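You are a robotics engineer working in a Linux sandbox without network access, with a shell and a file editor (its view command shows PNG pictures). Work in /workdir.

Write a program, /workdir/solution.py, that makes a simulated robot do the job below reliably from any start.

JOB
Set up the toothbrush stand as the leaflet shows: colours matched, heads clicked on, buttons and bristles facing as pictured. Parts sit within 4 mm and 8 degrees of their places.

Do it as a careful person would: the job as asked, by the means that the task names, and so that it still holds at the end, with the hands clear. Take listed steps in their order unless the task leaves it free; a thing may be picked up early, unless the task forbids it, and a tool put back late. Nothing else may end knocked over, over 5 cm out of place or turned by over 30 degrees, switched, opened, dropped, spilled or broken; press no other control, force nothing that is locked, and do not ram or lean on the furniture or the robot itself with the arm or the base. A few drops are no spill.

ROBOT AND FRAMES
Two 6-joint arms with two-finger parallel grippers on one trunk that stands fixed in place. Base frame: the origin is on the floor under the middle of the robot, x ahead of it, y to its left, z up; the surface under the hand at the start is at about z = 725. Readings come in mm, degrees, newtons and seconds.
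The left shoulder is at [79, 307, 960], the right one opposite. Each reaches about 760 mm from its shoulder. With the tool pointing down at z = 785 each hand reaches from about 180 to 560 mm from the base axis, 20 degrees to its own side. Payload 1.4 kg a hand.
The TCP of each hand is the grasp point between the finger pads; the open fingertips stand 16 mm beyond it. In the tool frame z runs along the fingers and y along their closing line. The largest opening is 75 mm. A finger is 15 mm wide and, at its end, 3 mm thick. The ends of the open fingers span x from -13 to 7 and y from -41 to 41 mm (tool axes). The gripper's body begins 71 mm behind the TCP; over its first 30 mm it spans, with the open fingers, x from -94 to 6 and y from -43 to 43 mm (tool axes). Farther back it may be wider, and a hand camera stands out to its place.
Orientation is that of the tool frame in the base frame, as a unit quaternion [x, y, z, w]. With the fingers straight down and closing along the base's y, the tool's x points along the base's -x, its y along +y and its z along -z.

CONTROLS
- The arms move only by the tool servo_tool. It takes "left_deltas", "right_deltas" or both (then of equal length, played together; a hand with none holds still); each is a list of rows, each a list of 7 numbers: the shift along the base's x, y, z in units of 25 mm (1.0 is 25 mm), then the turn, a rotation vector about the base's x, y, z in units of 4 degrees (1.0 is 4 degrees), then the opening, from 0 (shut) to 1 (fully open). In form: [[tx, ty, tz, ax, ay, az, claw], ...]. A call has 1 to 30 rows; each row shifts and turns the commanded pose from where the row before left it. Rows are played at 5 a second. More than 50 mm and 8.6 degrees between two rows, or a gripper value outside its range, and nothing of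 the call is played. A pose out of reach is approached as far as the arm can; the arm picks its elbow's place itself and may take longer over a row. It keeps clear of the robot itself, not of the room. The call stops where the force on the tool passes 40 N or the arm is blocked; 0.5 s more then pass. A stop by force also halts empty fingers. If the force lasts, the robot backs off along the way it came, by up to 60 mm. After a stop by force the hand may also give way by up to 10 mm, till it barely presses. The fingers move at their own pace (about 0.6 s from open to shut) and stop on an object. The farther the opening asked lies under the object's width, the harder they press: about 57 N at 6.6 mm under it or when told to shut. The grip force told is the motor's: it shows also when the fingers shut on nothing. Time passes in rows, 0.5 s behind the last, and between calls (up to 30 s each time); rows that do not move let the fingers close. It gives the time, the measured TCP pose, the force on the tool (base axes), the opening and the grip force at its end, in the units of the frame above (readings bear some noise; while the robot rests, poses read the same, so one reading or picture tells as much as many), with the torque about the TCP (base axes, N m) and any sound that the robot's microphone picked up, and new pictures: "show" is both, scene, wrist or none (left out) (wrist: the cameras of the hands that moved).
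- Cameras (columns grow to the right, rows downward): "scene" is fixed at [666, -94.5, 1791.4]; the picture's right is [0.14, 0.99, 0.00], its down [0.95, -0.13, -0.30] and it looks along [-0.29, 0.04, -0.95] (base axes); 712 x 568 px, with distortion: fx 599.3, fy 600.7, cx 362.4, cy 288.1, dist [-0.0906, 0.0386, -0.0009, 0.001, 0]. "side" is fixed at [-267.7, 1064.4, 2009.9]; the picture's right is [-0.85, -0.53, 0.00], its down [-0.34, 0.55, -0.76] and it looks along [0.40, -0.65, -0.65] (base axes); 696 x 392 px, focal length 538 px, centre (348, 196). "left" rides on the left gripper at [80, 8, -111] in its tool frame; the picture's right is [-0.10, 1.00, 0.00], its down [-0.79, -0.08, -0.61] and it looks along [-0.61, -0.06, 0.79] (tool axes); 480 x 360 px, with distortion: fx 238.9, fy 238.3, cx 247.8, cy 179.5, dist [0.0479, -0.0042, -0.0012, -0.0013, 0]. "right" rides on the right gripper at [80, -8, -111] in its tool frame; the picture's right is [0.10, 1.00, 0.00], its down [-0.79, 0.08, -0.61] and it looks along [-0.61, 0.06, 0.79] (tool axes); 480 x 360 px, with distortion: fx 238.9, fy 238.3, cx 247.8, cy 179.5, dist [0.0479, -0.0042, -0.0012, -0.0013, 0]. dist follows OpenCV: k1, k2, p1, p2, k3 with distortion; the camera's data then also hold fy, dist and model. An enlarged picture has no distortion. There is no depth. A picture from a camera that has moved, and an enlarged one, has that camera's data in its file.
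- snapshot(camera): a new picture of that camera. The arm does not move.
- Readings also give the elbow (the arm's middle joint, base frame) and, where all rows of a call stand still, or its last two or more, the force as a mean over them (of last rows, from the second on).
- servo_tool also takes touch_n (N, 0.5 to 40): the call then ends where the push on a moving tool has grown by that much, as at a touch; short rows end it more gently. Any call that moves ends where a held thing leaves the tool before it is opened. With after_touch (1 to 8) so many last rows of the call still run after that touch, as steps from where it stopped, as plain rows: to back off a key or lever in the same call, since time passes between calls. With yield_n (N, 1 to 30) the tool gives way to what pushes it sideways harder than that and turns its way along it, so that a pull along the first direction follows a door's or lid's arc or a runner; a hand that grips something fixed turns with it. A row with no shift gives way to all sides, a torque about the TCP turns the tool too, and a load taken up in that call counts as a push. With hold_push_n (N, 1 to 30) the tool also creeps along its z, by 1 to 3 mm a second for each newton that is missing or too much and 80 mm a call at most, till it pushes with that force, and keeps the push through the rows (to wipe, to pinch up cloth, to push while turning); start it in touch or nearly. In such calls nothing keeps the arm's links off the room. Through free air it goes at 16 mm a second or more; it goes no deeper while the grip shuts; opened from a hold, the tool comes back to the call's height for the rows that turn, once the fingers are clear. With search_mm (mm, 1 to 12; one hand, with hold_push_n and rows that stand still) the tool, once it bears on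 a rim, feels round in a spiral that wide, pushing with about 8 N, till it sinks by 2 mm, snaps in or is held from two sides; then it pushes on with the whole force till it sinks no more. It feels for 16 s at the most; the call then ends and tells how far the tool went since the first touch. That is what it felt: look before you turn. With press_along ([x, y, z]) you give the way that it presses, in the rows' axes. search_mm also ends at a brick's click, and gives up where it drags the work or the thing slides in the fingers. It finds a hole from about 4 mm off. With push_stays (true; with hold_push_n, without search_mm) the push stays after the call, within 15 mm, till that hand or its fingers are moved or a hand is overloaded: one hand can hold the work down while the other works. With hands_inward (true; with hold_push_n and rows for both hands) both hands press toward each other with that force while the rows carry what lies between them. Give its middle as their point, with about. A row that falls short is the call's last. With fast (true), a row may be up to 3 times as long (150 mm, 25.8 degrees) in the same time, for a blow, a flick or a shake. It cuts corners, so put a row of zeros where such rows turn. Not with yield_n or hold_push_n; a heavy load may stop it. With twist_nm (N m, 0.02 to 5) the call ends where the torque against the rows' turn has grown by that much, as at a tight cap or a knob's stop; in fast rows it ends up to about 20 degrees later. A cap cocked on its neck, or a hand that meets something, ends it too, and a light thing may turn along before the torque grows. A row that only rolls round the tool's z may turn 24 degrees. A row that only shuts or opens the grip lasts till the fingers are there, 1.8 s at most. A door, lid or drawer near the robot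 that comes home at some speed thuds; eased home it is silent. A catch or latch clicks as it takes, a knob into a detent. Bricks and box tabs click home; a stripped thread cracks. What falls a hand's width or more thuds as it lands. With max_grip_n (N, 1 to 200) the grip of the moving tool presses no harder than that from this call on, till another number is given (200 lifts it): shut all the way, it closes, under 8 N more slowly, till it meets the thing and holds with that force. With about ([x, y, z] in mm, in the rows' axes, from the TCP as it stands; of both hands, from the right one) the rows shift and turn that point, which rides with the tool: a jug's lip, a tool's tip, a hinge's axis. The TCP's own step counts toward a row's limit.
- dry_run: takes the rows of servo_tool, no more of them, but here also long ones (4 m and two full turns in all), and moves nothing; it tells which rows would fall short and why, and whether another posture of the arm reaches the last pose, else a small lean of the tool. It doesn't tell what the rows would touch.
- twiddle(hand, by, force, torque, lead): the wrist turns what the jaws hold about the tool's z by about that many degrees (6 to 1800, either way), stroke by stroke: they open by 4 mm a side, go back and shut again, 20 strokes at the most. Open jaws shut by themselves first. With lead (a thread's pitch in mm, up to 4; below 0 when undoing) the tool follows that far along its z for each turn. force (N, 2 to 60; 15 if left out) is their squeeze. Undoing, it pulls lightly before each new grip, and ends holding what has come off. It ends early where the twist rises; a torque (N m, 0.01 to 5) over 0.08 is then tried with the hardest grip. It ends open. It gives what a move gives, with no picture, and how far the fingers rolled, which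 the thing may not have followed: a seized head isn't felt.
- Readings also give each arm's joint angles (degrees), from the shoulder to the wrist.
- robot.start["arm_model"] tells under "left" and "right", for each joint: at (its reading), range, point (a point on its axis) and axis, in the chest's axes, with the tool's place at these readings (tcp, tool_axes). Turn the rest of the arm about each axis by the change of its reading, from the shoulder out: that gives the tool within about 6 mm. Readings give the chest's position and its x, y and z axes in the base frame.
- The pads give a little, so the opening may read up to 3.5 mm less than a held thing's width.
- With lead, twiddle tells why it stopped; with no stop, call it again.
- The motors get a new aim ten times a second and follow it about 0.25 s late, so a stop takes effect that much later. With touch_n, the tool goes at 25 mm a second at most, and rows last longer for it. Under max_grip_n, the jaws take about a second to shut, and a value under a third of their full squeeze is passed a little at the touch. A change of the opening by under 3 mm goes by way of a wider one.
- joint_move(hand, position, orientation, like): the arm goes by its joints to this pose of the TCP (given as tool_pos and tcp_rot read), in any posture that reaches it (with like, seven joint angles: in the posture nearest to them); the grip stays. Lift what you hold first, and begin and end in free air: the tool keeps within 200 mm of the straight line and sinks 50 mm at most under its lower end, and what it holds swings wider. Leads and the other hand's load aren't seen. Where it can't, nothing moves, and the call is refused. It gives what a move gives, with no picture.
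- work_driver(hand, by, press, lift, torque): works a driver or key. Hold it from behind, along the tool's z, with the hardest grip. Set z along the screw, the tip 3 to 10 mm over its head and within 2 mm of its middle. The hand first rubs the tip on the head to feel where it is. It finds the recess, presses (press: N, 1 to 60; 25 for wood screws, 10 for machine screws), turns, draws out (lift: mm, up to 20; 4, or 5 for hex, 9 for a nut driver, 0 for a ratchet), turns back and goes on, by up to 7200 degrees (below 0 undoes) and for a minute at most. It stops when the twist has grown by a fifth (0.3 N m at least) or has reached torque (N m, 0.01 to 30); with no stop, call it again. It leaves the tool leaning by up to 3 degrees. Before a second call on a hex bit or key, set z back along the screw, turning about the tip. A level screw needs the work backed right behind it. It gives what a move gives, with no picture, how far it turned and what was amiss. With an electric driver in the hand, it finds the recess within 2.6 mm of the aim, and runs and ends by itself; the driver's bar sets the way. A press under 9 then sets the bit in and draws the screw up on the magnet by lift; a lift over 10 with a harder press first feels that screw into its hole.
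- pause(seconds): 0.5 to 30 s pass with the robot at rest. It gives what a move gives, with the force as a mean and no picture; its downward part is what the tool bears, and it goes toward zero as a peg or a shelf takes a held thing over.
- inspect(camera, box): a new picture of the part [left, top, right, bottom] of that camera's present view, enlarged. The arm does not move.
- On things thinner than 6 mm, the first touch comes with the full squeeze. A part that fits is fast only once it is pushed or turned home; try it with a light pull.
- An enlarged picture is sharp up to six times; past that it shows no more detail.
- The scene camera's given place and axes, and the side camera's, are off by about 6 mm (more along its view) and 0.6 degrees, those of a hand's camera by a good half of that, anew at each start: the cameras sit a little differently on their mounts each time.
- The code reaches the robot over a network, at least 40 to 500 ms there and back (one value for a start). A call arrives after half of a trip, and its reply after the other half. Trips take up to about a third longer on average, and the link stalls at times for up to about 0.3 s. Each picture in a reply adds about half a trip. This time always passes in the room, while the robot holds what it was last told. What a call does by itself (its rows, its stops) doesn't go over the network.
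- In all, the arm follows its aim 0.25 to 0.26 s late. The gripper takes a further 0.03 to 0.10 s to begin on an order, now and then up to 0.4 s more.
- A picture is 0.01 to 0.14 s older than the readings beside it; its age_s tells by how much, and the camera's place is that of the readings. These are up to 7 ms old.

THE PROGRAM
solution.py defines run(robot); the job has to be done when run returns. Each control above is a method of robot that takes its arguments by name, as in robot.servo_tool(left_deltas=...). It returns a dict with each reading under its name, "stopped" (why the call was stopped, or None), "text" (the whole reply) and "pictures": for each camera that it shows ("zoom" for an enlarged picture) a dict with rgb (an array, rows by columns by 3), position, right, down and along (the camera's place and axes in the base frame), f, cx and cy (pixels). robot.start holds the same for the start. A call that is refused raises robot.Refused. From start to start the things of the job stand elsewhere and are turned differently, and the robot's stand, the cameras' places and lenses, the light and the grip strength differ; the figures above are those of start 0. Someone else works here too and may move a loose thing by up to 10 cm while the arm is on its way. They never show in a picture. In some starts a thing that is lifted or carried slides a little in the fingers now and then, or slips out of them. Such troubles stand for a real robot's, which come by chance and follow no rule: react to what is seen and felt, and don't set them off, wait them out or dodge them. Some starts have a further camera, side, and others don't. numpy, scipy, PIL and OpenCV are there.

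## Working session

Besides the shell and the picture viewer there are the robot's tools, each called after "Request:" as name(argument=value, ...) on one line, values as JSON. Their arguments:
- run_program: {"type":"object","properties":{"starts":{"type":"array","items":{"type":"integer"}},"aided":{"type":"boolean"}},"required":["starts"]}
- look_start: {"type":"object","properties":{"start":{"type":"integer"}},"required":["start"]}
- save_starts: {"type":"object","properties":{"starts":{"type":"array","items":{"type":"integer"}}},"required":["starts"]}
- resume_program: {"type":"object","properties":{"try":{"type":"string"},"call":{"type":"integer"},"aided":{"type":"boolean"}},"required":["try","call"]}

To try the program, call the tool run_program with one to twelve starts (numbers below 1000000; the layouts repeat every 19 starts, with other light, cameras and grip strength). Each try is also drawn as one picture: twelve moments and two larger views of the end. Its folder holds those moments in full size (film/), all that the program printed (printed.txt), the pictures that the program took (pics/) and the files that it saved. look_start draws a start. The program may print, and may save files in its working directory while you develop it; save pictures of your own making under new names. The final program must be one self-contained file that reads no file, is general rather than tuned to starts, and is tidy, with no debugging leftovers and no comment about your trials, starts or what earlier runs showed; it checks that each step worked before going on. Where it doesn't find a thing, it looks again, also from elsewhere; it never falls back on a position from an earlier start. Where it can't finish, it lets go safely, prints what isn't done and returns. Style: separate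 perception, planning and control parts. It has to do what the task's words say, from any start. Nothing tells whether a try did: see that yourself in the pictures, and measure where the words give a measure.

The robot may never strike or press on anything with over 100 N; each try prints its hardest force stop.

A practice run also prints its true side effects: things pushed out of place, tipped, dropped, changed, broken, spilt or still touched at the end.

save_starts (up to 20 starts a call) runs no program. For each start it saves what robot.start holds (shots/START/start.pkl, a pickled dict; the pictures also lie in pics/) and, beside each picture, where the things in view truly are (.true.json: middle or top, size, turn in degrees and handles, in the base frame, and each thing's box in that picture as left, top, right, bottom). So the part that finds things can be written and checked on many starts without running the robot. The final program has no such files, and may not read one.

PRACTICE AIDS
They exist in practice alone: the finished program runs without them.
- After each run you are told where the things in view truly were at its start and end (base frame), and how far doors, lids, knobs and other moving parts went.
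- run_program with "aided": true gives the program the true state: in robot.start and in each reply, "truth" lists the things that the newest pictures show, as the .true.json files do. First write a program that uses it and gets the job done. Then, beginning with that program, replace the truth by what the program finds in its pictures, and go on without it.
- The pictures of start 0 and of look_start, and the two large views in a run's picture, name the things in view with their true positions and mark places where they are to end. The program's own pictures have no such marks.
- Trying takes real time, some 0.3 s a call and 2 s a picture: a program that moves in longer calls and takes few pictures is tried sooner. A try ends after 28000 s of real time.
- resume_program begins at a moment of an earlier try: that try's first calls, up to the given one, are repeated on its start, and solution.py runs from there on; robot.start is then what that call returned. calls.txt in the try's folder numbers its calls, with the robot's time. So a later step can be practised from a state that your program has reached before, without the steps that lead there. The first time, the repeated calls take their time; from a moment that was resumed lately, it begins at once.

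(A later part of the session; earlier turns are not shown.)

```bash
cd /workdir; cat src/64_stand.py src/70_driver.py src/90_job.py
```

```text
# =====================================================================
# Planning, part 3: where the stand should be for the hands to reach its
# seats, and how it is slid there. Table poses are (x, y, yaw).
# =====================================================================

DRAG, HOPELESS = 4.0, 25.0                  # the costs of one slide, and of a part that can't be fitted
STAND_RIM = np.array([(x, y, 0) for x in np.linspace(-152.5, 152.5, 21) for y in np.linspace(-40, 40, 7)
                      if abs(x) > 152 or abs(y) > 39])


def on_table(places):
    return shift(places[..., 0], places[..., 1], TABLE_Z) @ turn('z', places[..., 2])


def table_pose(pose):
    return np.r_[pose[:2, 3], yaw_of(pose)]


def sweep(a, b, count):
    """Poses from table pose a to b, turning the shorter way."""
    change = b - a
    change[..., 2] = wrap(change[..., 2])
    return on_table(a + np.linspace(0, 1, count)[:, None] * change[..., None, :])


def job_costs(scene, seats, open_parts, poses):
    """For each pose of the stand, about what it costs to fit the open parts."""
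    stand, total = scene.things['stand'], np.zeros(len(poses))
    fitted = {stand: np.eye(4)}
    few = np.s_[1::2, np.isin(TILTS, (0, 20, 30, 40, 50, 60))]
    for thing, seat in seats.items():
        local = fitted[seat.base] @ seat.local
        if thing in open_parts and thing.known:
            transfer = Transfer(scene, thing, seat)
            tools, own = (local @ transfer.grasps[few]).reshape(-1, 4, 4), transfer.own[few].ravel()
            around = cloud_of([(solid, pose) for each, pose in fitted.items() for solid in each.solids])
            own = own + crowding(hand_gaps(around, tools, GRIPS[thing.kind][1]))
            alive, sources, options = np.isfinite(own), transfer.sources(), []
            easiest = min(HOPELESS / 2, *(costs.min() for costs in sources.values()))
            for name, source in sources.items():
                source = (source.min(0) + np.zeros(source.shape) if thing.round else source)[few].ravel()[alive]
                lifted = shift(z=seat.depth + 8) @ poses[:, None] @ tools[alive]
                target = own[alive] + strain(scene.hands[name].joints_for(lifted))
                options.append((target + np.minimum(source, easiest + RELAY + 0.6)).min(1, initial=HOPELESS))
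            total += np.min(options, axis=0)
        fitted[thing] = local
    return total


class Slides:
    """A roadmap of stand poses, joined by straight slides over the table."""

    def __init__(self, scene, seats, open_parts):
        self.scene, self.stand = scene, scene.things['stand']
        others = [thing for thing in scene.known() if not thing.rides_on(self.stand)]
        self.loose = [thing for thing in others if thing.kind in GRIPS and thing.parent is None
                      and thing.kind != 'handle']
        grid = np.stack(np.meshgrid(PLAN_X, PLAN_Y, indexing='ij'), -1)
        self.maps = []
        for group in [[thing for thing in others if thing not in self.loose]] + [[thing] for thing in self.loose]:
            points = cloud_of([item for thing in group for item in thing.placed()])
            self.maps.append(KDTree(points[:, :2]).query(grid, distance_upper_bound=60)[0].clip(0, 60))
        self.maps[0] = np.minimum(self.maps[0], scene.inland(grid))
        self.maps = np.stack(self.maps, -1).astype(np.float32)

        here, random = table_pose(self.stand.pose), np.random.default_rng(0)
        places = np.vstack([random.normal(here, (70, 70, 35), (1500, 3)),
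                            random.uniform((260, -250, -180), (620, 250, 180), (3000, 3))])
        places = places[self._room(on_table(places))[:, 0] > 18]
        self.places = np.vstack([here, random.permutation(places)[:300]])
        self.jobs = job_costs(scene, seats, open_parts, on_table(self.places))
        self.jobs += 2 * np.square(np.maximum(1 - self._room(on_table(self.places))[:, 0] / 45, 0))

    def _room(self, poses):
        """How far the stand at these poses is from the fixed things and from each loose part."""
        cells = ((apply(poses, STAND_RIM)[..., :2] - (PLAN_X[0], PLAN_Y[0])) / 5).round().astype(int)
        cells = cells.clip(0, np.array(self.maps.shape[:2]) - 1)
        return self.maps[cells[..., 0], cells[..., 1]].min(-2)

    def _blocked(self, start, goals):
        """For slides from one place to others: whether the fixed things, and each loose part, are in the way."""
        room = self._room(sweep(self.places[start], self.places[goals], 21))
        return room.min(-2) < np.minimum(room[..., 0, :] - 2, 15).clip(1, None)

    def grasp(self, start, goal, *gone):
        """Cost, hand and the tool's pose in the stand's frame for one slide; the given parts will be gone."""
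        poses = sweep(self.places[start], self.places[goal], 9)
        sockets = np.array([x for colour, x in SOCKET_X.items()])
        tools = (shift(sockets)[:, None, None, None] @ grasps('stand')[:, (TILTS >= 0) & (TILTS <= 60)]).reshape(-1, 4, 4)
        own = np.square(tools[:, 0, 3] / 150) + 0.5 * np.square((np.arccos(-tools[:, 2, 2]) / DEG - 15) / 28)
        own += 0.3 * crowding(hand_gaps(cloud_of([
            (solid, inverse(self.stand.pose) @ pose) for thing in self.scene.known() if thing.rides_on(self.stand)
            for solid, pose in thing.placed()]), tools, GRIPS['stand'][1]))
        options = []
        for name, hand in self.scene.hands.items():
            space = Space(self.scene, name, self.stand, self.scene.hands[OTHER[name]], *gone)
            joints = hand.joints_for(poses[:, None] @ tools)
            costs = own + strain(joints).max(0) + np.where(np.abs(np.diff(joints, axis=0)).max((0, 2)) < 60, 0, np.inf)
            costs[np.argsort(costs)[60:]] = np.inf
            for pose in poses[::2]:
                costs = np.maximum(costs, space.costs(pose @ tools, GRIPS['stand'][1], LIFT, np.where(
                    np.isfinite(costs), own, np.inf)))
            options.append((costs.min(), name, tools[costs.argmin()]))
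        return cheapest(options)

    def best(self):
        """The slides worth making, each as its start, its goal and the parts that must be put aside first."""
        every = np.arange(len(self.places))
        if self.jobs[0] < self.jobs.min() + DRAG:
            return []
        blocked = np.ones((len(every), len(every), self.maps.shape[-1]), bool)
        blocked[0] = self._blocked(0, every)
        goals = np.argsort(self.jobs)[:40]
        for start in every[1:]:
            blocked[start, goals] = self._blocked(start, goals)
        change = self.places[:, None] - self.places
        edges = DRAG + norm(change[..., :2]) / 500 + np.square(wrap(change[..., 2]) / 120)
        edges = np.where(blocked[..., 0], np.inf, edges + RELAY * blocked[..., 1:].sum(-1))
        checked = set()
        for _ in range(40):
            costs, before = dijkstra(np.where(np.isfinite(edges), edges, 0), indices=0, return_predecessors=True)
            path = [int((costs + self.jobs).argmin())]
            while path[0]:
                path.insert(0, int(before[path[0]]))
            slides = [(a, b, [thing for thing, hit in zip(self.loose, blocked[a, b, 1:]) if hit])
                      for a, b in zip(path, path[1:])]
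            fresh = [slide for slide in slides if slide[:2] not in checked]
            if not fresh:
                return slides
            for a, b, gone in fresh:
                checked.add((a, b))
                edges[a, b] += max(self.grasp(a, b, *gone)[0] - 1.5, 0)
        return slides

    def swept(self, slides):
        return np.vstack([apply(sweep(self.places[a], self.places[b], 21), STAND_RIM).reshape(-1, 3)
                          for a, b, _ in slides])


# =====================================================================
# Control, part 1: the driver turns postures and true tool poses into rows,
# and hands every reply to the scene.
# =====================================================================

STIFFNESS = np.array([80, 80, 80, 10, 10, 10]) * 1000.0     # of the joints, N mm per radian
FRICTION = np.array([0.06, 0.33, 0.14, 0.14, 0.1, 0.1])     # degrees by which each joint trails its aim


class Trouble(Exception):
    """A step did not go as planned."""


class Driver:
    def __init__(self, robot, scene):
        self.robot, self.scene, self.reply, self.heard = robot, scene, robot.start, ''
        self.aim = {name: hand.reading for name, hand in scene.hands.items()}
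        self.goal = {name: hand.joints for name, hand in scene.hands.items()}
        self.claw = {name: hand.opening for name, hand in scene.hands.items()}
        self.heading = {name: np.zeros(6) for name in HANDS}        # which way each joint last went
        self.sag = {name: np.zeros((2, 3)) for name in HANDS}       # shift and turn that the aim must be ahead

    def _call(self, control, **arguments):
        try:
            return getattr(self.robot, control)(**arguments)
        except self.robot.Refused as refusal:
            for name in HANDS:
                self._forget_aim(name)
            raise Trouble(f'{control} was refused ({refusal})') from refusal

    def _forget_aim(self, name):
        self.aim[name], self.goal[name] = self.scene.hands[name].reading, self.scene.hands[name].joints

    def _command(self, name, joints, force):
        """The aim that brings the motors to these angles and pushes with a force (N, base axes) at the TCP."""
        self.heading[name] = (self.heading[name] + (joints - self.goal[name]) / 0.15).clip(-1, 1)
        self.goal[name] = joints
        torques = arm_jacobian(name, joints)[:3].T @ (arm_frames(name, joints)[-1][:3, :3].T @ force)
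        ahead = self.heading[name] * FRICTION + torques / STIFFNESS / DEG
        return moved(arm_frames(name, joints + ahead)[-1], *self.sag[name])

    def _rows(self, name, postures, pace, force):
        rows, claw = [], float(np.clip(self.claw[name] / OPEN, 0, 1))
        for joints in postures:
            aim = self._command(name, joints, force)
            offset, rotation = gap_between(self.aim[name], aim)
            count = int(max(norm(offset) / pace, norm(rotation) / np.clip(pace / 4, 2, 8)) + 0.999) or 1
            rows += [[*map(float, offset / count / 25), *map(float, rotation / count / 4), claw]] * count
            self.aim[name] = aim
        return rows + [[0.0] * 6 + [claw]]

    def play(self, paths, pace=45.0, force=np.zeros(3), free=True, **options):
        """Takes one hand or both through postures, at most pace mm a row. In free air the sag is learnt."""
        rows = {name: self._rows(name, postures, pace, force) for name, postures in paths.items()}
        length, short = max(map(len, rows.values())), False
        rows = {name: part + part[-1:] * (length - len(part)) for name, part in rows.items()}
        for first in range(0, length, 30):
            deltas = {f'{name}_deltas': part[first:first + 30] for name, part in rows.items()}
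            self.reply = self._call('servo_tool', **deltas, **options)
            self.scene.read(self.reply)
            self.heard += ' '.join(line for line in self.reply['text'].split('\n') if 'heard' in line)
            if self.reply['stopped'] or 'measured one' in self.reply['text'] or 'out of reach' in self.reply['text']:
                short = True
                break
        for name in paths:
            hand = self.scene.hands[name]
            if short:
                self._forget_aim(name)
            elif free:
                miss = np.array(gap_between(hand.reading, arm_frames(name, self.goal[name])[-1]))
                self.sag[name] = (self.sag[name] + miss * (0.9 if norm(miss[0]) > 3 else 0.55)).clip(-20, 20)
        if self.reply['stopped'] or (short and first + 30 < length):
            raise Trouble(self.reply['stopped'] or 'the arm fell short of its way')

    def move(self, name, poses, pace, **options):
        """Takes the tool through true poses."""
        postures = self.scene.hands[name].joints_for(np.array(poses))
        if np.isnan(postures).any():
            raise Trouble(f'a pose is out of the {name} arm\'s reach')
        self.play({name: postures}, pace, **options)

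    def grip(self, name, opening):
        self.claw[name] = opening
        self.play({name: []}, free=False)
        return self.scene.hands[name].opening

    def look(self, camera):
        self.scene.see(camera, self._call('snapshot', camera=camera)['pictures'][camera])

    def look_closely(self, camera, points, search=False):
        """An enlarged picture of these points, if the camera has them in view."""
        lens = self.scene.lenses[camera]
        seen = apply(inverse(self.scene.cameras[camera].pose), points)
        if seen[:, 2].min() < 20:
            return
        size = np.array(lens['rgb'].shape[1::-1])
        pixels = ((lens['cx'], lens['cy']) + lens['f'] * seen[:, :2] / seen[:, 2:]).clip(0, size)
        if np.ptp(pixels, axis=0).min() < 2:
            return
        half = size * np.clip((np.ptp(pixels, axis=0) / size).max() / 2 + 0.03, 1 / 12, 0.4)
        middle = ((pixels.min(0) + pixels.max(0)) / 2).clip(half, size - half)
        reply = self._call('inspect', camera=camera, box=[int(v) for v in (*(middle - half), *(middle + half))])
        self.scene.see(camera, reply['pictures']['zoom'], enlarged=True, search=search)


# =====================================================================
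# The job: the leaflet's steps in their order, each checked by sight.
# =====================================================================

YAW_LIMIT, YAW_DOUBT = 4.0, 2.3             # degrees by which a front may be off, and to which that must be known


class Job:
    def __init__(self, robot):
        self.worker = Worker(robot)
        self.scene, self.things = self.worker.scene, self.worker.scene.things
        self.seats = {thing: seat for step in leaflet_steps(self.things) for thing, seat in step.items()}
        self.given_up, self.shaken = set(), False

    # ----- what is done -----

    def in_seat(self, thing):
        """Whether the part is in or on its seat, whichever way it faces."""
        seat = self.seats[thing]
        if thing.lost or seat.base.lost or isinstance(thing.parent, Hand):
            return False
        error = inverse(seat.pose) @ thing.pose
        return norm(error[:2, 3]) < 3.5 and abs(error[2, 3]) < (12 if thing.kind == 'head' else 3.5) and lean_of(error) < 7

    def seated(self, thing):
        if not self.in_seat(thing) or (thing.kind == 'head' and thing not in self.worker.clicked):
            return False
        return thing.round or (thing.faced and abs(yaw_of(inverse(self.seats[thing].pose) @ thing.pose)) < YAW_LIMIT)

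    def open_parts(self):
        return [thing for thing in self.seats if not self.seated(thing)]

    # ----- looking -----

    def find(self, thing):
        """Looks again, from ever other sides, until it is known where the thing is and whether it stands."""
        tried = [np.array([1.0, 0, 0])]

        def look_there(steep=0.65):
            points = apply(thing.pose, np.array([solid.centre for solid in thing.solids]))
            way = self.worker.look_at(thing, points, (230, 420), lambda ways: 1.5 * (ways @ np.transpose(tried)).max(1)
                                      + 20 * np.maximum(steep - ways[:, 2], 0))
            tried.extend([] if way is None else [way])

        def look_over():
            self.scene.belief.hang(thing, None)
            self.worker.look_over_table(thing)

        looks = [look_over, look_there, self.worker.look_around, look_there, look_there]
        if not thing.seen:
            looks = [look_over, self.worker.look_around]
        for look in [look_there] * (thing.known + (thing.parent is not None)) + looks:
            if thing.lost:
                look()
            if thing.glimpsed and not thing.lost:
                count = self.scene.count
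                look_there(0.87)
                thing.glimpsed = False
                thing.question(count)
        if thing.lost:
            thing.known = False
            raise Trouble(f'the {thing.name} is not to be found')

    def find_front(self, thing):
        """Looks at a standing part from its sides until its button or bristles show."""
        tried = [np.array([1.0, 0, 0])]
        for _ in range(4):
            if not thing.faced and not thing.lost:
                way = self.worker.look_at(thing, apply(thing.pose, thing.solids[-1].centre[None] * UP), (150, 320),
                                          lambda ways: 3 * (ways @ np.transpose(tried)).max(1) + 2 * ways[:, 2] ** 2)
                tried.extend([] if way is None else [way])

    def check_front(self, thing):
        """Makes sure which way a part in its seat faces."""
        self.find_front(thing)
        for _ in range(2):
            if thing.faced and self.scene.belief.doubt(thing, self.things['stand'])[5, 5] > (YAW_DOUBT * DEG) ** 2:
                self.worker.look_at_front(thing)

    # ----- acting -----

    def carry(self, thing, seat, keep_clear=np.zeros((0, 3))):
        """One move of a part: into its seat, or to a spot on the table."""
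        if not isinstance(thing.parent, Hand):
            transfer = Transfer(self.scene, thing, seat, keep_clear)
            cost, *taking = transfer.taking()
            if np.isfinite(cost):
                self.worker.take(thing, *taking)
            elif thing.kind == 'ring' and np.isfinite((drawing := transfer.drawing())[0]):
                return self.worker.draw_in(thing, *drawing[1:])
            else:
                raise Trouble(f'the hands can\'t bring the {thing.name} to its place')
        transfer = Transfer(self.scene, thing, seat, keep_clear)
        cost, place = transfer.setting()
        if not np.isfinite(cost):
            cost, place = transfer.laying() if thing.lying else Transfer(self.scene, thing, None, keep_clear).setting()
        if not np.isfinite(cost):
            raise Trouble(f'no place for the {thing.name}')
        self.worker.put(thing, place)

    def advance(self, thing):
        """Looks at how things stand and makes the next move for this part; False once none is needed."""
        seat = self.seats[thing]
        for each in (self.things['stand'], seat.base, *self.scene.known(), thing):
            if (each.lost or each.glimpsed) and not isinstance(each.parent, Hand):
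                self.find(each)
        if self.in_seat(thing):
            if thing.parent is not seat.base:
                self.scene.belief.hang(thing, seat.base)
            if not thing.round:
                self.check_front(thing)
            if self.seated(thing):
                return False
            cost, *twisting = Transfer(self.scene, thing, seat).twisting()
            if not np.isfinite(cost) or not thing.faced:
                raise Trouble(f'the {thing.name} can\'t be turned to face the right way')
            self.worker.twist(thing, seat, *twisting)
        else:
            if not isinstance(thing.parent, Hand) and not thing.lying:
                self.find_front(thing)
            self.carry(thing, seat)
        self.worker.driver.look('scene')
        return True

    def persist(self, act):
        """Acts until the act asks for no further turn; after trouble it begins again from what is seen then."""
        troubles = []
        for _ in range(16):
            try:
                if self.shaken:
                    self.worker.recover()
                    self.shaken = False
                if not act():
                    return True
            except (Trouble, ValueError) as trouble:
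                print(f'Trouble: {trouble}.')
                self.shaken = True
                troubles.append(str(trouble))
                if troubles.count(str(trouble)) > (1 if 'found' in str(trouble) else 3):
                    break
        return False

    def arrange_stand(self):
        """Slides the stand to where the hands reach its seats, if that is worth it."""
        for thing in self.things.values():
            if thing.kind != 'leaflet' and thing.lost:
                self.find(thing)
        self.put_down()
        for thing in self.scene.known('handle'):
            self.find_front(thing)
        slides = Slides(self.scene, self.seats, self.open_parts())
        path = slides.best()
        for start, goal, in_the_way in path:
            for thing in in_the_way:
                self.carry(thing, None, slides.swept(path))
            cost, name, grasp = slides.grasp(start, goal)
            if not np.isfinite(cost):
                raise Trouble('the stand can\'t be gripped')
            self.worker.slide(name, grasp, slides.places[goal])

    def put_down(self):
        """Sets what the hands still hold on a free spot of the table."""
        for hand in self.worker.hands.values():
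            if hand.held:
                self.carry(hand.held, None)

    def free_hands(self):
        if not self.persist(self.put_down):
            self.persist(self.worker.let_go)

    def fit_all(self):
        for thing, seat in self.seats.items():
            ready = seat.base.known and (seat.base not in self.seats or self.in_seat(seat.base))
            if ready and thing not in self.given_up and not self.persist(lambda: self.advance(thing)):
                self.given_up.add(thing)
                self.free_hands()

    def inspect(self):
        """Doubts all that was fitted, and looks at it anew with the arms aside."""
        self.worker.park(*HANDS)
        for thing in self.seats:
            if self.in_seat(thing):
                self.scene.belief.loosen(thing, spread(0.3, 0.5, 0.3, 3))
        self.worker.driver.look('scene')
        self.worker.driver.look_closely('scene', np.vstack([thing.span() for thing in (self.things['stand'], *self.seats)]))

    def run(self):
        self.persist(self.worker.look_around)
        self.persist(self.arrange_stand)
        self.free_hands()
        self.fit_all()
        self.persist(self.inspect)
        self.fit_all()
        self.persist(lambda: self.worker.park(*HANDS))
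        left = ', '.join(thing.name for thing in self.open_parts())
        print(f'Not done: {left}.' if left else 'The stand is set up.')


def run(robot):
    Job(robot).run()
```

```bash
cd /workdir; cat src/80_worker.py
```

```text
# =====================================================================
# Control, part 2: the skills. Each checks its result and raises Trouble if
# it did not work.
# =====================================================================

SIDE = {'left': 1, 'right': -1}
# Places of the left hand as (x, y, z, heading, tilt), above everything on the table; the right one mirrors them.
PARKED = (230, 500, 1030, 45, 20)
ROUND_VIEWS = [(330, 150, 1010, -25, 5), (300, 380, 1010, 10, 0), (321, 300, 1020, 0, 20)]
# For each kind: the height over its seat where the close fit begins, and how exactly (mm) it is brought there.
FITS = {'handle': (23, 1.0), 'dispenser': (23, 1.0), 'beaker': (5, 1.2), 'ring': (8, 0.7), 'head': (18, 0.6)}
PECKS = [(0, 0), (0, 0), (1.8, 0), (-1.8, 0), (0, 1.8), (0, -1.8), (3.4, 0), (-3.4, 0)]
HOME = {'handle': 2.8, 'dispenser': 2.8, 'beaker': 4.0, 'ring': 2.8, 'head': 2.8}     # lower than this is seated
CLICK_PUSH = 13.0


def posture(name, x, y, z, heading, tilt):
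    return arm_joints(name, tool_pose((x, SIDE[name] * y, z), SIDE[name] * heading, tilt))[0]


class Worker:
    def __init__(self, robot):
        self.scene = Scene(robot.start)
        self.driver, self.hands, self.belief = Driver(robot, self.scene), self.scene.hands, self.scene.belief
        self.fixed_cameras = [camera for camera in self.scene.cameras if camera not in HANDS]
        self.clicked = set()
        for camera in ('scene', *HANDS):
            self.scene.see(camera, robot.start['pictures'][camera])

    # ----- getting about -----

    def own_way(self, name, goal):
        hand = self.hands[name]
        return Space(self.scene, name).way(goal, hand.opening if hand.held else max(hand.opening, self.driver.claw[name]))

    def way(self, name, goal):
        """A way to a posture; the other arm is parked if there is none past it."""
        if np.isnan(goal).any():
            raise Trouble(f'a pose is out of the {name} arm\'s reach')
        way = self.own_way(name, goal)
        if way is None and (aside := self.own_way(OTHER[name], posture(OTHER[name], *PARKED))) is not None:
            self.driver.play({OTHER[name]: aside})
            way = self.own_way(name, goal)
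        if way is None:
            raise Trouble(f'no free way for the {name} arm')
        return way

    def park(self, *names):
        for name in names:
            if np.abs(self.hands[name].joints - posture(name, *PARKED)).max() > 5:
                self.driver.play({name: self.way(name, posture(name, *PARKED))})

    def make_room(self, name, pose):
        """Parks the other arm if it is near this hand's work."""
        other, joints = self.hands[OTHER[name]], self.hands[name].joints_for(pose[None])
        alone = Space(self.scene, name, *self.scene.known())
        if norm(other.pose[:3, 3] - pose[:3, 3]) < 220 or not alone.gaps(np.nan_to_num(joints), OPEN)[0] > FAR - 1:
            self.park(other.name)

    def approach(self, name, goal, watched):
        """Goes to a pose that depends on the watched things, and looks at them once more before it gets there."""
        hand = self.hands[name]
        for _ in range(3):
            pose, count = goal(), self.scene.count
            self.make_room(name, pose)
            way = self.way(name, hand.joints_for(pose))
            far = np.nonzero(norm(hand.frames_at(way)[-1][:, :3, 3] - pose[:3, 3]) > 70)[0]
            halt = far[-1] + 2 if len(far) else 0
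            if halt:
                self.driver.play({name: way[:halt]})
                self.check_hold(name)
            self.driver.look(name)
            self.check_seen(watched, count)
            offset, rotation = gap_between(pose, goal())
            if norm(offset) < 14 and norm(rotation) < 6:
                rest = moved(hand.frames_at(way[halt:])[-1], offset)
                return self.driver.move(name, [*rest[:-1], goal()], 30)
            if norm(offset) > 40 or norm(rotation) > 25:
                break
        raise Trouble('the work has moved')

    # ----- looking -----

    def look_around(self):
        """Both hands look over the whole table, and so do the fixed cameras."""
        if self.scene.edges is not None:
            self.park(*HANDS)
        for name, hand in self.hands.items():
            if not hand.held:
                self.driver.claw[name] = SHUT
        for view in (*ROUND_VIEWS, PARKED):
            self.driver.play({name: [posture(name, *view)] for name in HANDS}, 40)
            for camera in self.fixed_cameras if view is PARKED else HANDS:
                self.driver.look(camera)
        if not self.scene.things['leaflet'].known:
            self.scene.find_table()
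            self.scene.find_leaflet()

    def look_over_table(self, thing):
        """With the arms aside, the scene camera goes over the table in enlarged pictures until it shows the thing."""
        self.park(*HANDS)
        self.driver.look('scene')
        tiles = [(x, y, TABLE_Z) for x in (300, 520, 740) for y in np.linspace(-520, 520, 5)]
        corners = np.array([(x, y, 0) for x in (-130, 130) for y in (-160, 160)])
        for middle in [np.r_[thing.pose[:2, 3], TABLE_Z], *sorted(tiles, key=lambda tile: norm(tile - thing.pose[:3, 3]))]:
            if thing.lost:
                self.driver.look_closely('scene', middle + corners, search=True)

    def look_at(self, thing, points, ranges, wish):
        """Brings a free hand's camera to a clear view of points of the thing; gives the direction it looked from."""
        options = [(*viewpoint(self.scene, name, points, [thing], ranges, wish), name)
                   for name, hand in self.hands.items() if not hand.held]
        _, joints, name = cheapest(options)
        if joints is None:
            return None
        self.driver.claw[name] = OPEN
        self.driver.play({name: self.way(name, joints)})
        self.driver.look(name)
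        if thing.seen:
            self.driver.look_closely(name, thing.span(), search=True)
        return unit(self.scene.cameras[name].pose[:3, 3] - points.mean(0))

    def look_at_front(self, thing):
        """Looks at a button or bristles from the front; at bristles with nothing white or grey behind them."""
        pose, mark = thing.pose, thing.solids[-1]
        pale = [item for item in self.scene.solids(thing, *self.hands.values()) if item[0].colour in SHADED]

        def for_button(ways):
            return 12 * (1 - ways @ unit(0.35 * UP - pose[:3, 1]))

        def for_bristles(ways):
            around = apply(pose, mark.centre + [(x, 0, z) for x in (-15, 15) for z in (-25, 0, 25)])
            behind = [first_hits(-ways, [(solid, shift(*-point) @ at) for solid, at in pale])[1] >= 0 for point in around]
            return 30 * np.square(ways @ pose[:3, 0]) + 20 * np.maximum(ways @ pose[:3, 1] + 0.4, 0) + 6 * np.mean(behind, 0)

        self.look_at(thing, apply(pose, mark.points[::12] * (1, 1.2, 1)), (150, 300),
                     for_button if thing.kind == 'handle' else for_bristles)

    def second_view(self, name, points, shown):
        """Has the other hand's camera watch the points from across this hand's line of sight."""
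        other, cameras, middle = OTHER[name], self.scene.cameras, points.mean(0)
        first = unit((cameras[name].pose[:3, 3] - middle) * (1, 1, 0))
        second = cameras[other].pose[:3, 3] - middle
        share = self.scene.clear_share(other, cameras[other].pose, points, self.scene.solids(*shown))
        if share < 0.6 or norm(second) > 520 or abs(unit(second) @ first) > 0.7:
            joints = viewpoint(self.scene, other, points, shown, (260, 520),
                               lambda ways: 2 * np.square(ways @ first) + np.square(ways[:, 2]))[1]
            way = None if joints is None else Space(self.scene, other).way(joints, OPEN)
            if way is None:
                return []
            self.driver.claw[other] = OPEN
            self.driver.play({other: way})
        self.driver.look(other)
        return [other]

    def check_seen(self, things, since):
        for thing in things:
            if thing.lost and thing.missed > since:
                raise Trouble(f'the {thing.name} is not where it was')

    def align(self, name, goal, cameras, focus, tolerance, height, tries):
        """Looks closely and corrects until the tool is within the tolerance sideways, and in height."""
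        hand = self.hands[name]
        for attempt in range(tries + 1):
            for camera in cameras:
                self.driver.look_closely(camera, focus())
            offset, rotation = gap_between(hand.pose, goal())
            if norm(offset) > 16 or norm(rotation) > 15:
                raise Trouble('the work has shifted')
            if attempt == tries or (norm(offset[:2]) < tolerance and abs(offset[2]) < height and norm(rotation) < 1.5):
                return
            self.driver.move(name, [goal()], 3)

    # ----- taking -----

    def check_hold(self, name):
        hand = self.hands[name]
        if hand.held and hand.opening < GRIPS[hand.held.kind][0] - 8:
            raise Trouble(f'the {hand.held.name} is no longer in the fingers')

    def reach(self, thing, name, goal):
        """Brings the tool to a pose on a thing along its own z, by sight; goal gives it for a distance back."""
        count = self.scene.count

        def focus():
            return thing.span() if thing.kind != 'stand' else apply(goal(), 30 * np.vstack([np.eye(3), -np.eye(3)]))

        self.approach(name, lambda: goal(BACK_OFF), [thing])
        try:
            self.driver.look(name)
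            self.align(name, lambda: goal(BACK_OFF), [name], focus, 2.5, 5, 2)
            thing.question(count)
            if thing.lost:
                thing.glimpsed = thing.kind in LYING
                raise Trouble(f'the {thing.name} is not where it was')
            self.driver.move(name, [goal(BACK_OFF / 2), goal(8)], 8)
            self.align(name, lambda: goal(8), [name], focus, 1.8, 3, 1)
            self.driver.move(name, [goal()], 2.5)
            self.align(name, goal, [name], focus, 1.2, 1.3 if thing.radius < 10 or thing.lying else 2, 2)
            self.check_seen([thing], count)
        except Trouble:
            self.withdraw(name)
            raise

    def grasp(self, thing, name, grasp):
        """Closes the fingers on a thing with the tool at this pose in its frame."""
        hand, (width, opening, *_), planned = self.hands[name], GRIPS[thing.kind], thing.pose
        any_yaw = thing.round or thing.lying or not thing.faced

        def goal(back=0.0):
            return (unturned(thing.pose, planned) if any_yaw else thing.pose) @ grasp @ shift(z=-back)

        self.driver.claw[name] = opening
        self.reach(thing, name, goal)
        if not -8 < self.driver.grip(name, SHUT) - width < 4:
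            self.belief.loosen(thing, thing.slack())
            self.driver.grip(name, opening)
            self.withdraw(name)
            raise Trouble(f'the fingers did not close well on the {thing.name}')
        self.belief.hang(thing, hand)
        self.belief.loosen(thing, thing.slack() / 16)
        hand.held = thing

    def take(self, thing, name, grasp):
        self.grasp(thing, name, grasp)
        self.clicked.discard(thing)
        start = self.hands[name].pose
        self.driver.move(name, [moved(start, LIFT * part * UP) for part in (0.3, 0.6, 1)], 6)
        self.check_hold(name)
        self.belief.loosen(thing, thing.slack() / 16)
        self.driver.look_closely(name, thing.span())

    def withdraw(self, name):
        """Draws the fingers back from between things."""
        hand = self.hands[name]
        postures = hand.joints_for(hand.pose @ shift(z=-np.linspace(0, BACK_OFF, 7)[1:]))
        self.driver.play({name: postures[np.isfinite(strain(postures))]}, 10)

    # ----- setting down -----

    def relax(self, name):
        """Takes all push off the tool."""
        self.driver.play({name: [self.hands[name].joints]}, 8, free=False)

    def release(self, name, place):
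        """Lets go of a thing that rests at a place, and looks whether it stays there."""
        hand = self.hands[name]
        thing = hand.held
        self.relax(name)
        self.belief.hang(thing, place.base)
        self.belief.loosen(thing, spread(1.5, 2.5, 2, 4))
        if place.base:
            self.belief.pin(thing, place.base, unturned(place.local, thing.local), spread(0.4, 0.8, 0.8, 1e3))
        elif not thing.lying:
            self.scene.settle(thing)
        hand.held, thing.glimpsed = None, False
        thing.question(self.scene.count)
        self.driver.grip(name, GRIPS[thing.kind][1])
        self.withdraw(name)
        self.driver.look(name)
        self.driver.look_closely(name, thing.span())

    def put(self, thing, place):
        name, hand = thing.parent.name, thing.parent
        planned = place.pose @ inverse(thing.local)
        any_yaw = thing.round or not thing.faced or lean_of(place.pose) > 45

        def goal(height, aside=(0, 0, 0)):
            pose = unturned(place.pose, planned @ thing.local) if any_yaw else place.pose
            return moved(pose @ inverse(thing.local), height * (pose[:3, 2] if place.base else UP) + aside)

        self.belief.loosen(thing, thing.slack() / 9)
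        self.approach(name, lambda: goal(place.depth + 22), [place.base] if place.base else [])
        self.check_hold(name)
        self.belief.loosen(thing, thing.slack() / 9)
        self.driver.look(name)
        if place.base is None:
            self.align(name, lambda: goal(22), [name], thing.span, 6, 6, 1)
            self.driver.move(name, [goal(8)], 5)
            self.driver.move(name, [goal(-2)], 2, free=False)
        else:
            try:
                self.insert(thing, place, goal)
            except Trouble:
                rise = max((goal(place.depth + 12) - hand.pose)[2, 3], 0)
                self.driver.move(name, [moved(hand.pose, rise * part * UP) for part in (0.3, 0.6, 1)], 6)
                raise
        self.release(name, place)

    def insert(self, thing, place, goal):
        """Lowers the held thing into its seat. Where it bears on the rim, it is lifted and tried again beside."""
        name, (gate, tolerance) = thing.parent.name, FITS[thing.kind]
        hand, count, cameras = self.hands[name], self.scene.count, [name]

        def height():
            return (inverse(place.pose) @ thing.pose)[2, 3]

        def focus():
            reach = thing.radius + 5
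            seat = apply(place.pose, np.array([(x, y, -12) for x in (-reach, reach) for y in (-reach, reach)]))
            return np.vstack([thing.span(high=30), seat])

        if thing.kind in FRONTS:
            self.driver.look_closely(name, thing.span())
        if thing.kind in ('ring', 'head', 'beaker'):
            points = np.vstack([apply(place.pose, np.outer((-20, -10, 0, 8, 16), UP)), thing.pose[:3, 3]])
            cameras = self.second_view(name, points, [thing, place.base]) + cameras
        if gate < place.depth - 1:
            self.driver.move(name, [goal(place.depth + 8)], 6)
            self.align(name, lambda: goal(place.depth + 8), cameras, focus, 2 * tolerance, 4, 3)
        forward, inside = unit(np.cross(hand.pose[:3, 1], UP)), max(gate - 5.5, gate / 2, HOME[thing.kind])
        self.driver.heard = ''
        for along, across in PECKS:
            aside = along * forward + across * np.cross(UP, forward)
            self.driver.move(name, [goal(gate + 6.5, aside)], 5)
            self.align(name, lambda: goal(gate + 6.5, aside), cameras, focus, tolerance, 3, 4)
            self.check_seen([place.base], count)
            self.driver.move(name, [goal(gate, aside), goal(max(gate - 10, -2), aside)], 2.5, free=False)
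            if height() > inside:
                self.driver.move(name, [goal(max(gate - 10, 0), aside)], 4, force=-2.5 * UP, free=False)
            self.check_hold(name)
            if height() < inside and self.press_home(thing, lambda height: goal(height, aside), height):
                return
            self.relax(name)
            self.driver.move(name, [moved(hand.pose, (gate + 6.5 - height()) * UP)], 5, free=False)
            self.belief.loosen(thing, thing.slack() / 16)
        raise Trouble(f'the {thing.name} does not go into its seat')

    def press_home(self, thing, goal, height):
        """Pushes a part that has entered its seat all the way down; a head, until it clicks."""
        name, home = thing.parent.name, HOME[thing.kind]
        if height() > home:
            self.driver.move(name, [goal(0 if thing.kind == 'head' else -2)], 4, free=False)
        for push in (CLICK_PUSH, 1.5 * CLICK_PUSH) if thing.kind == 'head' else (3, 6):
            if 'snap' in self.driver.heard or (thing.kind != 'head' and height() < home):
                break
            self.driver.move(name, [goal(0)], 4, force=-push * UP, free=False)
        self.check_hold(name)
        if 'snap' not in self.driver.heard and height() > home:
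            return False
        self.clicked.add(thing)
        return True

    # ----- turning, drawing and sliding -----

    def twist(self, thing, seat, name, grasp, angle):
        """Turns a part in its seat by an angle at most toward its front, and presses a loose head home."""
        self.grasp(thing, name, grasp)
        try:
            wanted = np.clip(yaw_of(inverse(thing.pose) @ seat.pose), -abs(angle) - 5, abs(angle) + 5)
            poses = thing.pose @ turn('z', np.linspace(0, wanted, int(abs(wanted) / 5) + 2)[1:]) @ inverse(thing.local)
            self.driver.move(name, poses, 4, free=False)
            if thing not in self.clicked:
                self.driver.heard, pose = '', unturned(seat.pose, thing.pose) @ inverse(thing.local)
                self.press_home(thing, lambda height: moved(pose, height * UP), lambda: (inverse(seat.pose) @ thing.pose)[2, 3])
        finally:
            self.release(name, seat)

    def draw_in(self, ring, name, pose, way):
        """Sets the shut fingertips into a ring and draws it over the table."""
        hand, start = self.hands[name], ring.pose[:3, 3]
        self.driver.claw[name] = SHUT
        self.reach(ring, name, lambda back=0.0: moved(pose, ring.pose[:3, 3] - start + (back + 4) * UP))
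        self.belief.hang(ring, hand)
        pressed = moved(hand.pose, -7 * UP)
        try:
            self.driver.move(name, [pressed], 2, free=False)
            self.driver.move(name, [moved(pressed, part * way) for part in np.linspace(0.1, 1, 10)], 5, free=False)
        finally:
            self.belief.hang(ring, None)
            self.belief.loosen(ring, 4 * ring.slack() + np.diag(spread(0, 8, 3, 0) ** 2))
            self.scene.settle(ring)
            self.driver.move(name, [moved(hand.pose, BACK_OFF * part * UP) for part in (0.3, 0.6, 1)], 6)
        self.driver.look(name)

    def slide(self, name, grasp, goal):
        """Slides the stand over the table to a table pose."""
        stand, hand = self.scene.things['stand'], self.hands[name]
        self.grasp(stand, name, grasp)
        try:
            for _ in range(2):
                poses = sweep(table_pose(stand.pose), goal, 13)
                self.driver.move(name, poses[1:] @ inverse(poses[0]) @ hand.pose, 12, free=False)
                self.belief.loosen(stand, stand.slack() / 4)
                self.driver.look(name)
                miss = goal - table_pose(stand.pose)
                if norm(miss[:2]) < 12 and abs(wrap(miss[2])) < 5:
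                    break
        finally:
            self.release(name, Place(None, stand.pose))

    def let_go(self):
        """The last resort: lowers what the hands hold until it rests on something, and opens."""
        for name, hand in self.hands.items():
            if hand.held:
                drop = np.linspace(0, hand.held.span()[:, 2].min() - TABLE_Z, 12)
                postures = hand.joints_for(moved(hand.pose, -np.outer(drop, UP)))
                with contextlib.suppress(Trouble):
                    self.driver.play({name: postures[np.isfinite(strain(postures, GRACE))]}, 5, free=False, touch_n=8)
                self.release(name, Place(None, hand.held.pose))

    def recover(self):
        """After trouble: notes what is no longer in the fingers, and looks at how things stand."""
        for name, hand in self.hands.items():
            if hand.held and self.driver.grip(name, SHUT) < GRIPS[hand.held.kind][0] - 8:
                self.belief.reset(hand.held, None, shift(*hand.pose[:2, 3], TABLE_Z), np.zeros(6))
                hand.held.known, hand.held = False, None
        self.driver.look('scene')
```

```bash
cd /workdir; cat dev/tufts.py dev/stripes_data.py dev/data.py dev/harness.py dev/use.sh dev/brief.sh dev/droptest.py dev/drops.json dev/ed.py dev/load.py
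```

```text
from load import *
HS=head_solids(); mark=HS[-1]
def tuft_points(r0=4.8,r1=5.15,w=1.12,y0=4.2,y1=12.7,ri=0.5):
    hexa=np.array([(np.cos(a),np.sin(a)) for a in np.arange(6)*np.pi/3])*w
    out=[]
    for k,(sh,a) in enumerate([(1,30*i) for i in range(12)]+[(ri,60*i+30) for i in range(6)]+[(0,0)]):
        d=sh*np.array([np.cos(a*DEG),np.sin(a*DEG)])
        out.append(np.array([(x,-y,64.2+z) for r,y in ((r0,y0),(r1,y1)) for x,z in r*d+hexa]))
    return np.array(out)
BLUE=[k<12 and k%3>0 for k in range(19)]
def render(view,pose,T,origin,step,n):
    im=np.zeros((n,n),np.uint8)
    seen=apply(pose,T.reshape(-1,3)); px=((view.project(seen)-origin)/step*16).round().astype(np.int32).reshape(19,-1,2)
    eye=inverse(pose)[:3,3]
    order=np.argsort(-norm(T.mean(1)-eye))
    for k in order: cv2.fillConvexPoly(im,cv2.convexHull(px[k]),255*BLUE[k],cv2.LINE_8,4)
    if eye[1]>-4.2:
        for s in HS[1:3]:
            cv2.fillConvexPoly(im,cv2.convexHull(((view.project(apply(pose,s.points))-origin)/step*16).round().astype(np.int32)),0,cv2.LINE_8,4)
    return im
def blueness(v): return np.clip((v.features[...,1]-v.features[...,0]-0.45)/0.5,0,1)
def scores(v,pose,yaws,T,sig=1.5,img=None,blur=0.25):
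    c=apply(pose,np.array([[0,0,64.2]]))[0]; scale=v.focal/c[2]; px=v.project(c); mm=0.25; step=mm*scale; n=128; m=16
    origin=px-n/2*step
    grid=origin+np.stack(np.meshgrid(*[np.arange(-m,n+m)*step]*2),-1)
    image=cv2.GaussianBlur(sample(blueness(v) if img is None else img,grid),(0,0),blur/mm)
    s=np.arange(-m,m+1)*mm; pen=(s[:,None]**2+s**2)/sig**2/2
    out=[]
    for y in yaws:
        t=render(v,pose@turn('z',y),T,origin-step/4,step/2,2*n).astype(np.float32)
        t=cv2.GaussianBlur(cv2.resize(t,(n,n),interpolation=cv2.INTER_AREA),(0,0),np.hypot(blur,1.0/scale)/mm)
        out.append(cv2.matchTemplate(image,t,cv2.TM_CCORR_NORMED) if t.max()>0 else np.zeros((2*m+1,)*2))
    return np.array(out),pen
def load(minscale=1.5):
    for d in pickle.load(open('/workdir/tmp/stripes.pkl','rb')):
        pose=d['pose']; c=apply(pose,mark.centre[None])[0]; s=d['pic']['f']/c[2]
        px=np.array([d['pic']['cx'],d['pic']['cy']])+s*c[:2]; im=cv2.imdecode(d['pic']['rgb'],1)
        if s<minscale or (px<8*s).any() or (px>np.array(im.shape[1::-1])-8*s).any(): continue
        d['v']=View(dict(d['pic'],rgb=im),None,d['wood']); d['s']=s; d['eye']=unit(inverse(pose)[:3,3]-mark.centre); yield d
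if __name__=='__main__':
    D=[d for d in load(4.5) if scores(d['v'],d['pose'],[0],tuft_points())[0].max()>0.8]
    print(len(D)); D=D[::max(1,len(D)//30)]
    from scipy.optimize import minimize
    f=lambda p:-np.mean([scores(d['v'],d['pose'],[0],tuft_points(*p))[0].max() for d in D])
    p0=np.array([4.8,5.15,1.12,4.2,12.7,.5]); print(f(p0))
    r=minimize(f,p0,method='Nelder-Mead',options=dict(maxfev=250,initial_simplex=np.vstack([p0,p0+np.diag([.3,.3,.15,.5,.5,.05])]))); print(r.x,r.fun)
from data import *
out=[]
for d in frames(sys.argv[1:],lambda d:d['zoom']):
    for n,(kind,label,pose,faced,par) in d['things'].items():
        if kind!='head' or lean_of(pose)>10: continue
        c=apply(inverse(d['cam'])@pose,np.array([[0,-8,64.]]))[0]; px=np.array([d['pic']['cx'],d['pic']['cy']])+d['pic']['f']*c[:2]/c[2]
        if c[2]<20 or d['pic']['f']/c[2]<1.5 or not (10<px[0]<720 and 10<px[1]<570): continue
        t=types.SimpleNamespace(kind='head',pose=pose)
        if not (tr:=truth(d,t)): continue
        P=pose@turn('z',wrap(tr['yaw']-yaw_of(pose)))
        out.append(dict(run=d['run'],n=d['n'],held=par in HANDS,name=d['name'],pic=d['pic'],wood=d['wood'],pose=inverse(d['cam'])@P))
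pickle.dump(out,open('/workdir/tmp/stripes.pkl','wb')); print(len(out))
"Recorded pictures with the belief after each and the truth."
from bench import *
def _all(path):
    f=open(path,'rb')
    while True:
        try: yield pickle.load(f)
        except (EOFError,pickle.UnpicklingError): return
def frames(runs,want=lambda d:True):
    for run in runs:
        if os.path.exists(f'/workdir/tmp/bench_{run}.pkl'):
            yield from filter(want,frames_([run])); continue
        views={d['n']:d for d in _all(f'/workdir/runs/{run}/views.pkl') if d['n']}
        for n,(name,k,r) in enumerate(_all(f'/workdir/runs/{run}/calls.pkl')):
            if n in views and r['pictures']:
                d=dict(views[n],run=run,pic=list(r['pictures'].values())[0],truth=r.get('truth'))
                if want(d): yield d
"Development wrapper: records calls, draws overlays, logs."
import sys; sys.path.insert(0,'/workdir/dev')
from load import *
import time,traceback,builtins
class Rec:
    def __init__(s,robot):
        s.r=robot; s.start=robot.start; s.Refused=robot.Refused; s.f=open('calls.pkl','wb'); s.n=0; s.clock=0; s.last=robot.start
        s._keep('start',{},robot.start)
    def _keep(s,name,k,r):
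        q=dict(r); q['pictures']={c:dict(p,rgb=cv2.imencode('.png',p['rgb'])[1]) for c,p in (r.get('pictures') or {}).items()}
        pickle.dump((name,k,q),s.f); s.f.flush()
    def __getattr__(s,name):
        def call(**k):
            if s.clock>G.cap: raise RuntimeError('dev time cap')
            r=getattr(s.r,name)(**k); s.n+=1; s._keep(name,k,r); s.last=r; s.clock=r.get('clock',s.clock)
            if name=='servo_tool':
                extra=[l for l in r['text'].split('\n') if l.split(':')[0] not in s.start and 'allow' not in l and 'mean force' not in l and not l.startswith(('truth','stops so far'))]
                if extra or r['stopped']: log('   !!',r['stopped'] or '',extra)
            return r
        return call
class Replay:
    class Refused(Exception): pass
    class End(BaseException): pass
    def __init__(s,folder):
        s.f=open(folder+'/calls.pkl','rb'); s.n=s.clock=0; s.start=s.last=s._next('start')
    def _next(s,name):
        try: n,k,r=pickle.load(s.f)
        except EOFError: raise s.End('end')
        if n!=name: raise s.End(f'deviates at {s.n}: {name} for {n}')
        for p in r['pictures'].values(): p['rgb']=cv2.imdecode(p['rgb'],1)
        return r
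    def __getattr__(s,name):
        def call(**k): s.n+=1; s.last=s._next(name); s.clock=s.last.get('clock',s.clock); return s.last
        return call
G=types.SimpleNamespace(robot=None,file=None,matches=[],draw=True,verbose=True,cap=2000)
def log(*a):
    r=G.robot; print(f"[{r.n} {r.clock:.0f}s]",*a,file=G.file,flush=True)
def patch():
    M=S.Match; follow=S.Scene._follow; see=S.Scene.see
    class Spy(M):
        def __init__(m,view,solids,pose,doubt,others):
            M.__init__(m,view,solids,pose,doubt,others); m.pose=pose@from_twist(m.twist); G.matches.append(m)
    S.Match=Spy
    def f(sc,view,thing):
        G.matches=[]; follow(sc,view,thing)
        ms=[m for m in G.matches if m.count]
        if ms:
            m=max(ms,key=lambda m:m.support); G.items.append((m,m.pose))
            G.notes.append(f"{(thing.label or '')[:2]}{thing.kind[:4]}:{m.count}/{m.support:.2f}/{m.surprise:.0f}"+('w' if m is not ms[0] else '')+('' if thing.seen==sc.count else ' MISS' if thing.missed==sc.count else ' -'))
    S.Scene._follow=f
    def s(sc,name,picture,enlarged=False,**k):
        G.items=[];G.notes=[]; v=see(sc,name,picture,enlarged,**k)
        if v is not None:
            pickle.dump(dict(n=G.robot.n,name=name,zoom=enlarged,wood=sc.wood[name],cam=v.camera.pose,camdoubt=sc.belief.doubt(v.camera,None),edges=sc.edges,
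                things={t.name:(t.kind,t.label,t.pose,t.faced,t.parent.name if t.parent else None) for t in sc.known()},lost=[t.name for t in sc.things.values() if t.lost],
                hands={h.name:(h.errors,h.reading,h.opening) for h in sc.hands.values()}),G.views); G.views.flush()
            if G.verbose: log('      see',name,'z' if enlarged else '',' '.join(G.notes))
            if G.draw: Image.fromarray(overlay(v,G.items,1.5 if not enlarged else 1)).save(f'ov/{G.robot.n:04d}_{name}.jpg',quality=88)
        return v
    S.Scene.see=s
def begin(robot):
    if not isinstance(robot,Replay): open('source.py','w').write(source())
    G.robot=robot if isinstance(robot,Replay) else Rec(robot); G.file=open('log.txt','w'); G.views=open('views.pkl','wb'); os.makedirs('ov',exist_ok=True); patch(); return G.robot
def true_of(thing,reply=None):
    key={'stand':'toothbrush stand','holder':'handle holder','rack':'brush head rack','dispenser':'toothpaste dispenser','beaker':'rinsing beaker','handle':'toothbrush handle','ring':'marker ring','head':'brush head'}[thing.kind]
    T=(reply or G.robot.last).get('truth') or []
    T=T['things'] if isinstance(T,dict) else T
    c=[t for t in T if t['name']==key]
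    if not c: return None
    t=min(c,key=lambda t:norm(np.array(t['centre'])-apply(thing.pose,thing.middle[None])[0]))
    return {k:t[k] for k in ('centre','yaw','tilt','foot_top_z')}
#!/bin/bash
# use.sh dev|final
if [ "$1" = final ]; then cat /workdir/src/*.py > /workdir/solution.py; else printf "import sys; sys.path.insert(0,'/workdir/dev')\nfrom ${2:-tracer} import run\n" > /workdir/solution.py; fi
#!/bin/bash
/workdir/dev/show.sh $1 ${2:-0} ${3:-9999} | grep -E "TROUBLE|DROP|FOUND|OVER|LOOK AT|PLAN|  set |LAY|TWIST|SLID|slid|PUT|!!|END|INSP|Trace|RESULT|DRAW|drawn" | grep -v "'heard: snap'" | cut -c1-${4:-210}
"Development: lets parts fall on purpose, and keeps the job's state for resuming."
from tracer import *
import tracer,json,copy
def keep_states():
    rec=S.Worker.recover
    def recover(w):
        j=G.job; r=w.driver.robot; w.driver.robot=None; reply=w.driver.reply; w.driver.reply=None
        try: pickle.dump(j,open(f'state_{G.robot.n+G.base}.pkl','wb'))
        finally: w.driver.robot=r; w.driver.reply=reply
        log('STATE',G.robot.n+G.base); rec(w)
    S.Worker.recover=recover
    init=S.Job.__init__
    def i(j,robot): G.job=j; init(j,robot)
    S.Job.__init__=i; G.base=0
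def inject(robot):
    cfg=json.load(open('/workdir/dev/drops.json'))
    rnd=np.random.default_rng(int(abs(robot.start['left_tool_pos'][0]*1000+robot.start['right_tool_pos'][1]*10))+cfg['seed'])
    G.drops={}
    for group in cfg['groups']:
        G.drops[group[rnd.integers(len(group))]]=rnd.uniform(0,1)
    log('DROPS',G.drops); G.open=False
    play=S.Driver.play; rows=S.Driver._rows
    def _rows(d,name,*a):
        r=rows(d,name,*a)
        if G.open: r=r[:-4]+[x[:6]+[min((d.scene.hands[name].opening+12)/75,1)] for x in r[-4:]]
        return r
    def p(d,paths,*a,**k):
        for name,way in paths.items():
            h=d.scene.hands[name].held
            if h and h.name in G.drops and G.put and len(way)>4:
                n=max(2,int(G.drops.pop(h.name)*len(way))); G.open=True
                try: play(d,{name:way[:n]},*a,**k)
                finally: G.open=False
                log('DROPPED',h.name,'at',h.pose[:3,3].round()); raise S.Trouble('injected drop of '+h.name)
        return play(d,paths,*a,**k)
    S.Driver.play=p; S.Driver._rows=_rows
def run(robot):
    robot=begin(robot); install(); keep_states(); inject(robot); G.cap=2600; t=time.process_time()
    try: S.run(robot)
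    except Exception: log(traceback.format_exc()); print(traceback.format_exc())
    log('END cpu',round(time.process_time()-t))
if __name__=='__main__':
    d='/workdir/tmp/replay_'+sys.argv[1]; os.makedirs(d,exist_ok=True); os.chdir(d); G.draw=False
    try: run(Replay('/workdir/runs/'+sys.argv[1]))
    except Replay.End as e: print(e)
    os.system(f'cp views.pkl /workdir/runs/{sys.argv[1]}/')
{"seed":0,"groups":[["green handle","orange handle","purple handle"],["green ring","orange ring","purple ring"],["first head","second head","third head"],["dispenser","beaker"]]}
def sub(path, old, new):
    s=open(path).read(); assert s.count(old)==1,(path,old,s.count(old))
    open(path,'w').write(s.replace(old,new))
def between(path, start, end, new):
    s=open(path).read(); a=s.index(start); b=s.index(end,a) if end else len(s)
    open(path,'w').write(s[:a]+new+s[b:])
import os; os.environ['OMP_NUM_THREADS']=os.environ['OPENBLAS_NUM_THREADS']='1'
import glob,sys,types,os
sys.path.insert(0,'/workdir/tmp')
def source(): return ''.join(open(f).read() for f in sorted(glob.glob('/workdir/src/*.py')))
S=types.ModuleType('S'); sys.modules['S']=S
for f in sorted(glob.glob('/workdir/src/*.py')): exec(compile(open(f).read(),f,'exec'),S.__dict__)
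globals().update({k:v for k,v in S.__dict__.items() if not k.startswith('__')})
import pickle,json
from PIL import Image
from tile import tile
np.set_printoptions(precision=2,suppress=True,linewidth=200)
def overlay(view,items,k=2):
    "items: (match,pose)"
    im=cv2.resize(view.rgb.astype('u1'),None,fx=k,fy=k,interpolation=cv2.INTER_CUBIC)
    for m,pose in items:
        if not m.count: continue
        px=view.project(apply(pose,m.outline.points))
        for p,f in zip(px,m.found):
            cv2.circle(im,tuple(int(v) for v in ((p+.5)*k-.5)*16),12,(0,255,255) if f else (255,0,0),-1,cv2.LINE_AA,4)
    return im
SHOW=dict(wood=(200,160,110),green=(0,200,0),orange=(255,100,0),purple=(160,0,220),yellow=(255,255,0),teal=(0,160,160),blue=(0,0,255),white=(255,255,255),sky=(130,200,255),slate=(80,80,120),black=(20,20,20))
def classes(v): return (sum(v.share[c][...,None]*np.float32(k) for c,k in SHOW.items())+(1-sum(v.share[c] for c in SHOW))[...,None]*np.float32((255,0,130))).astype('u1')
```

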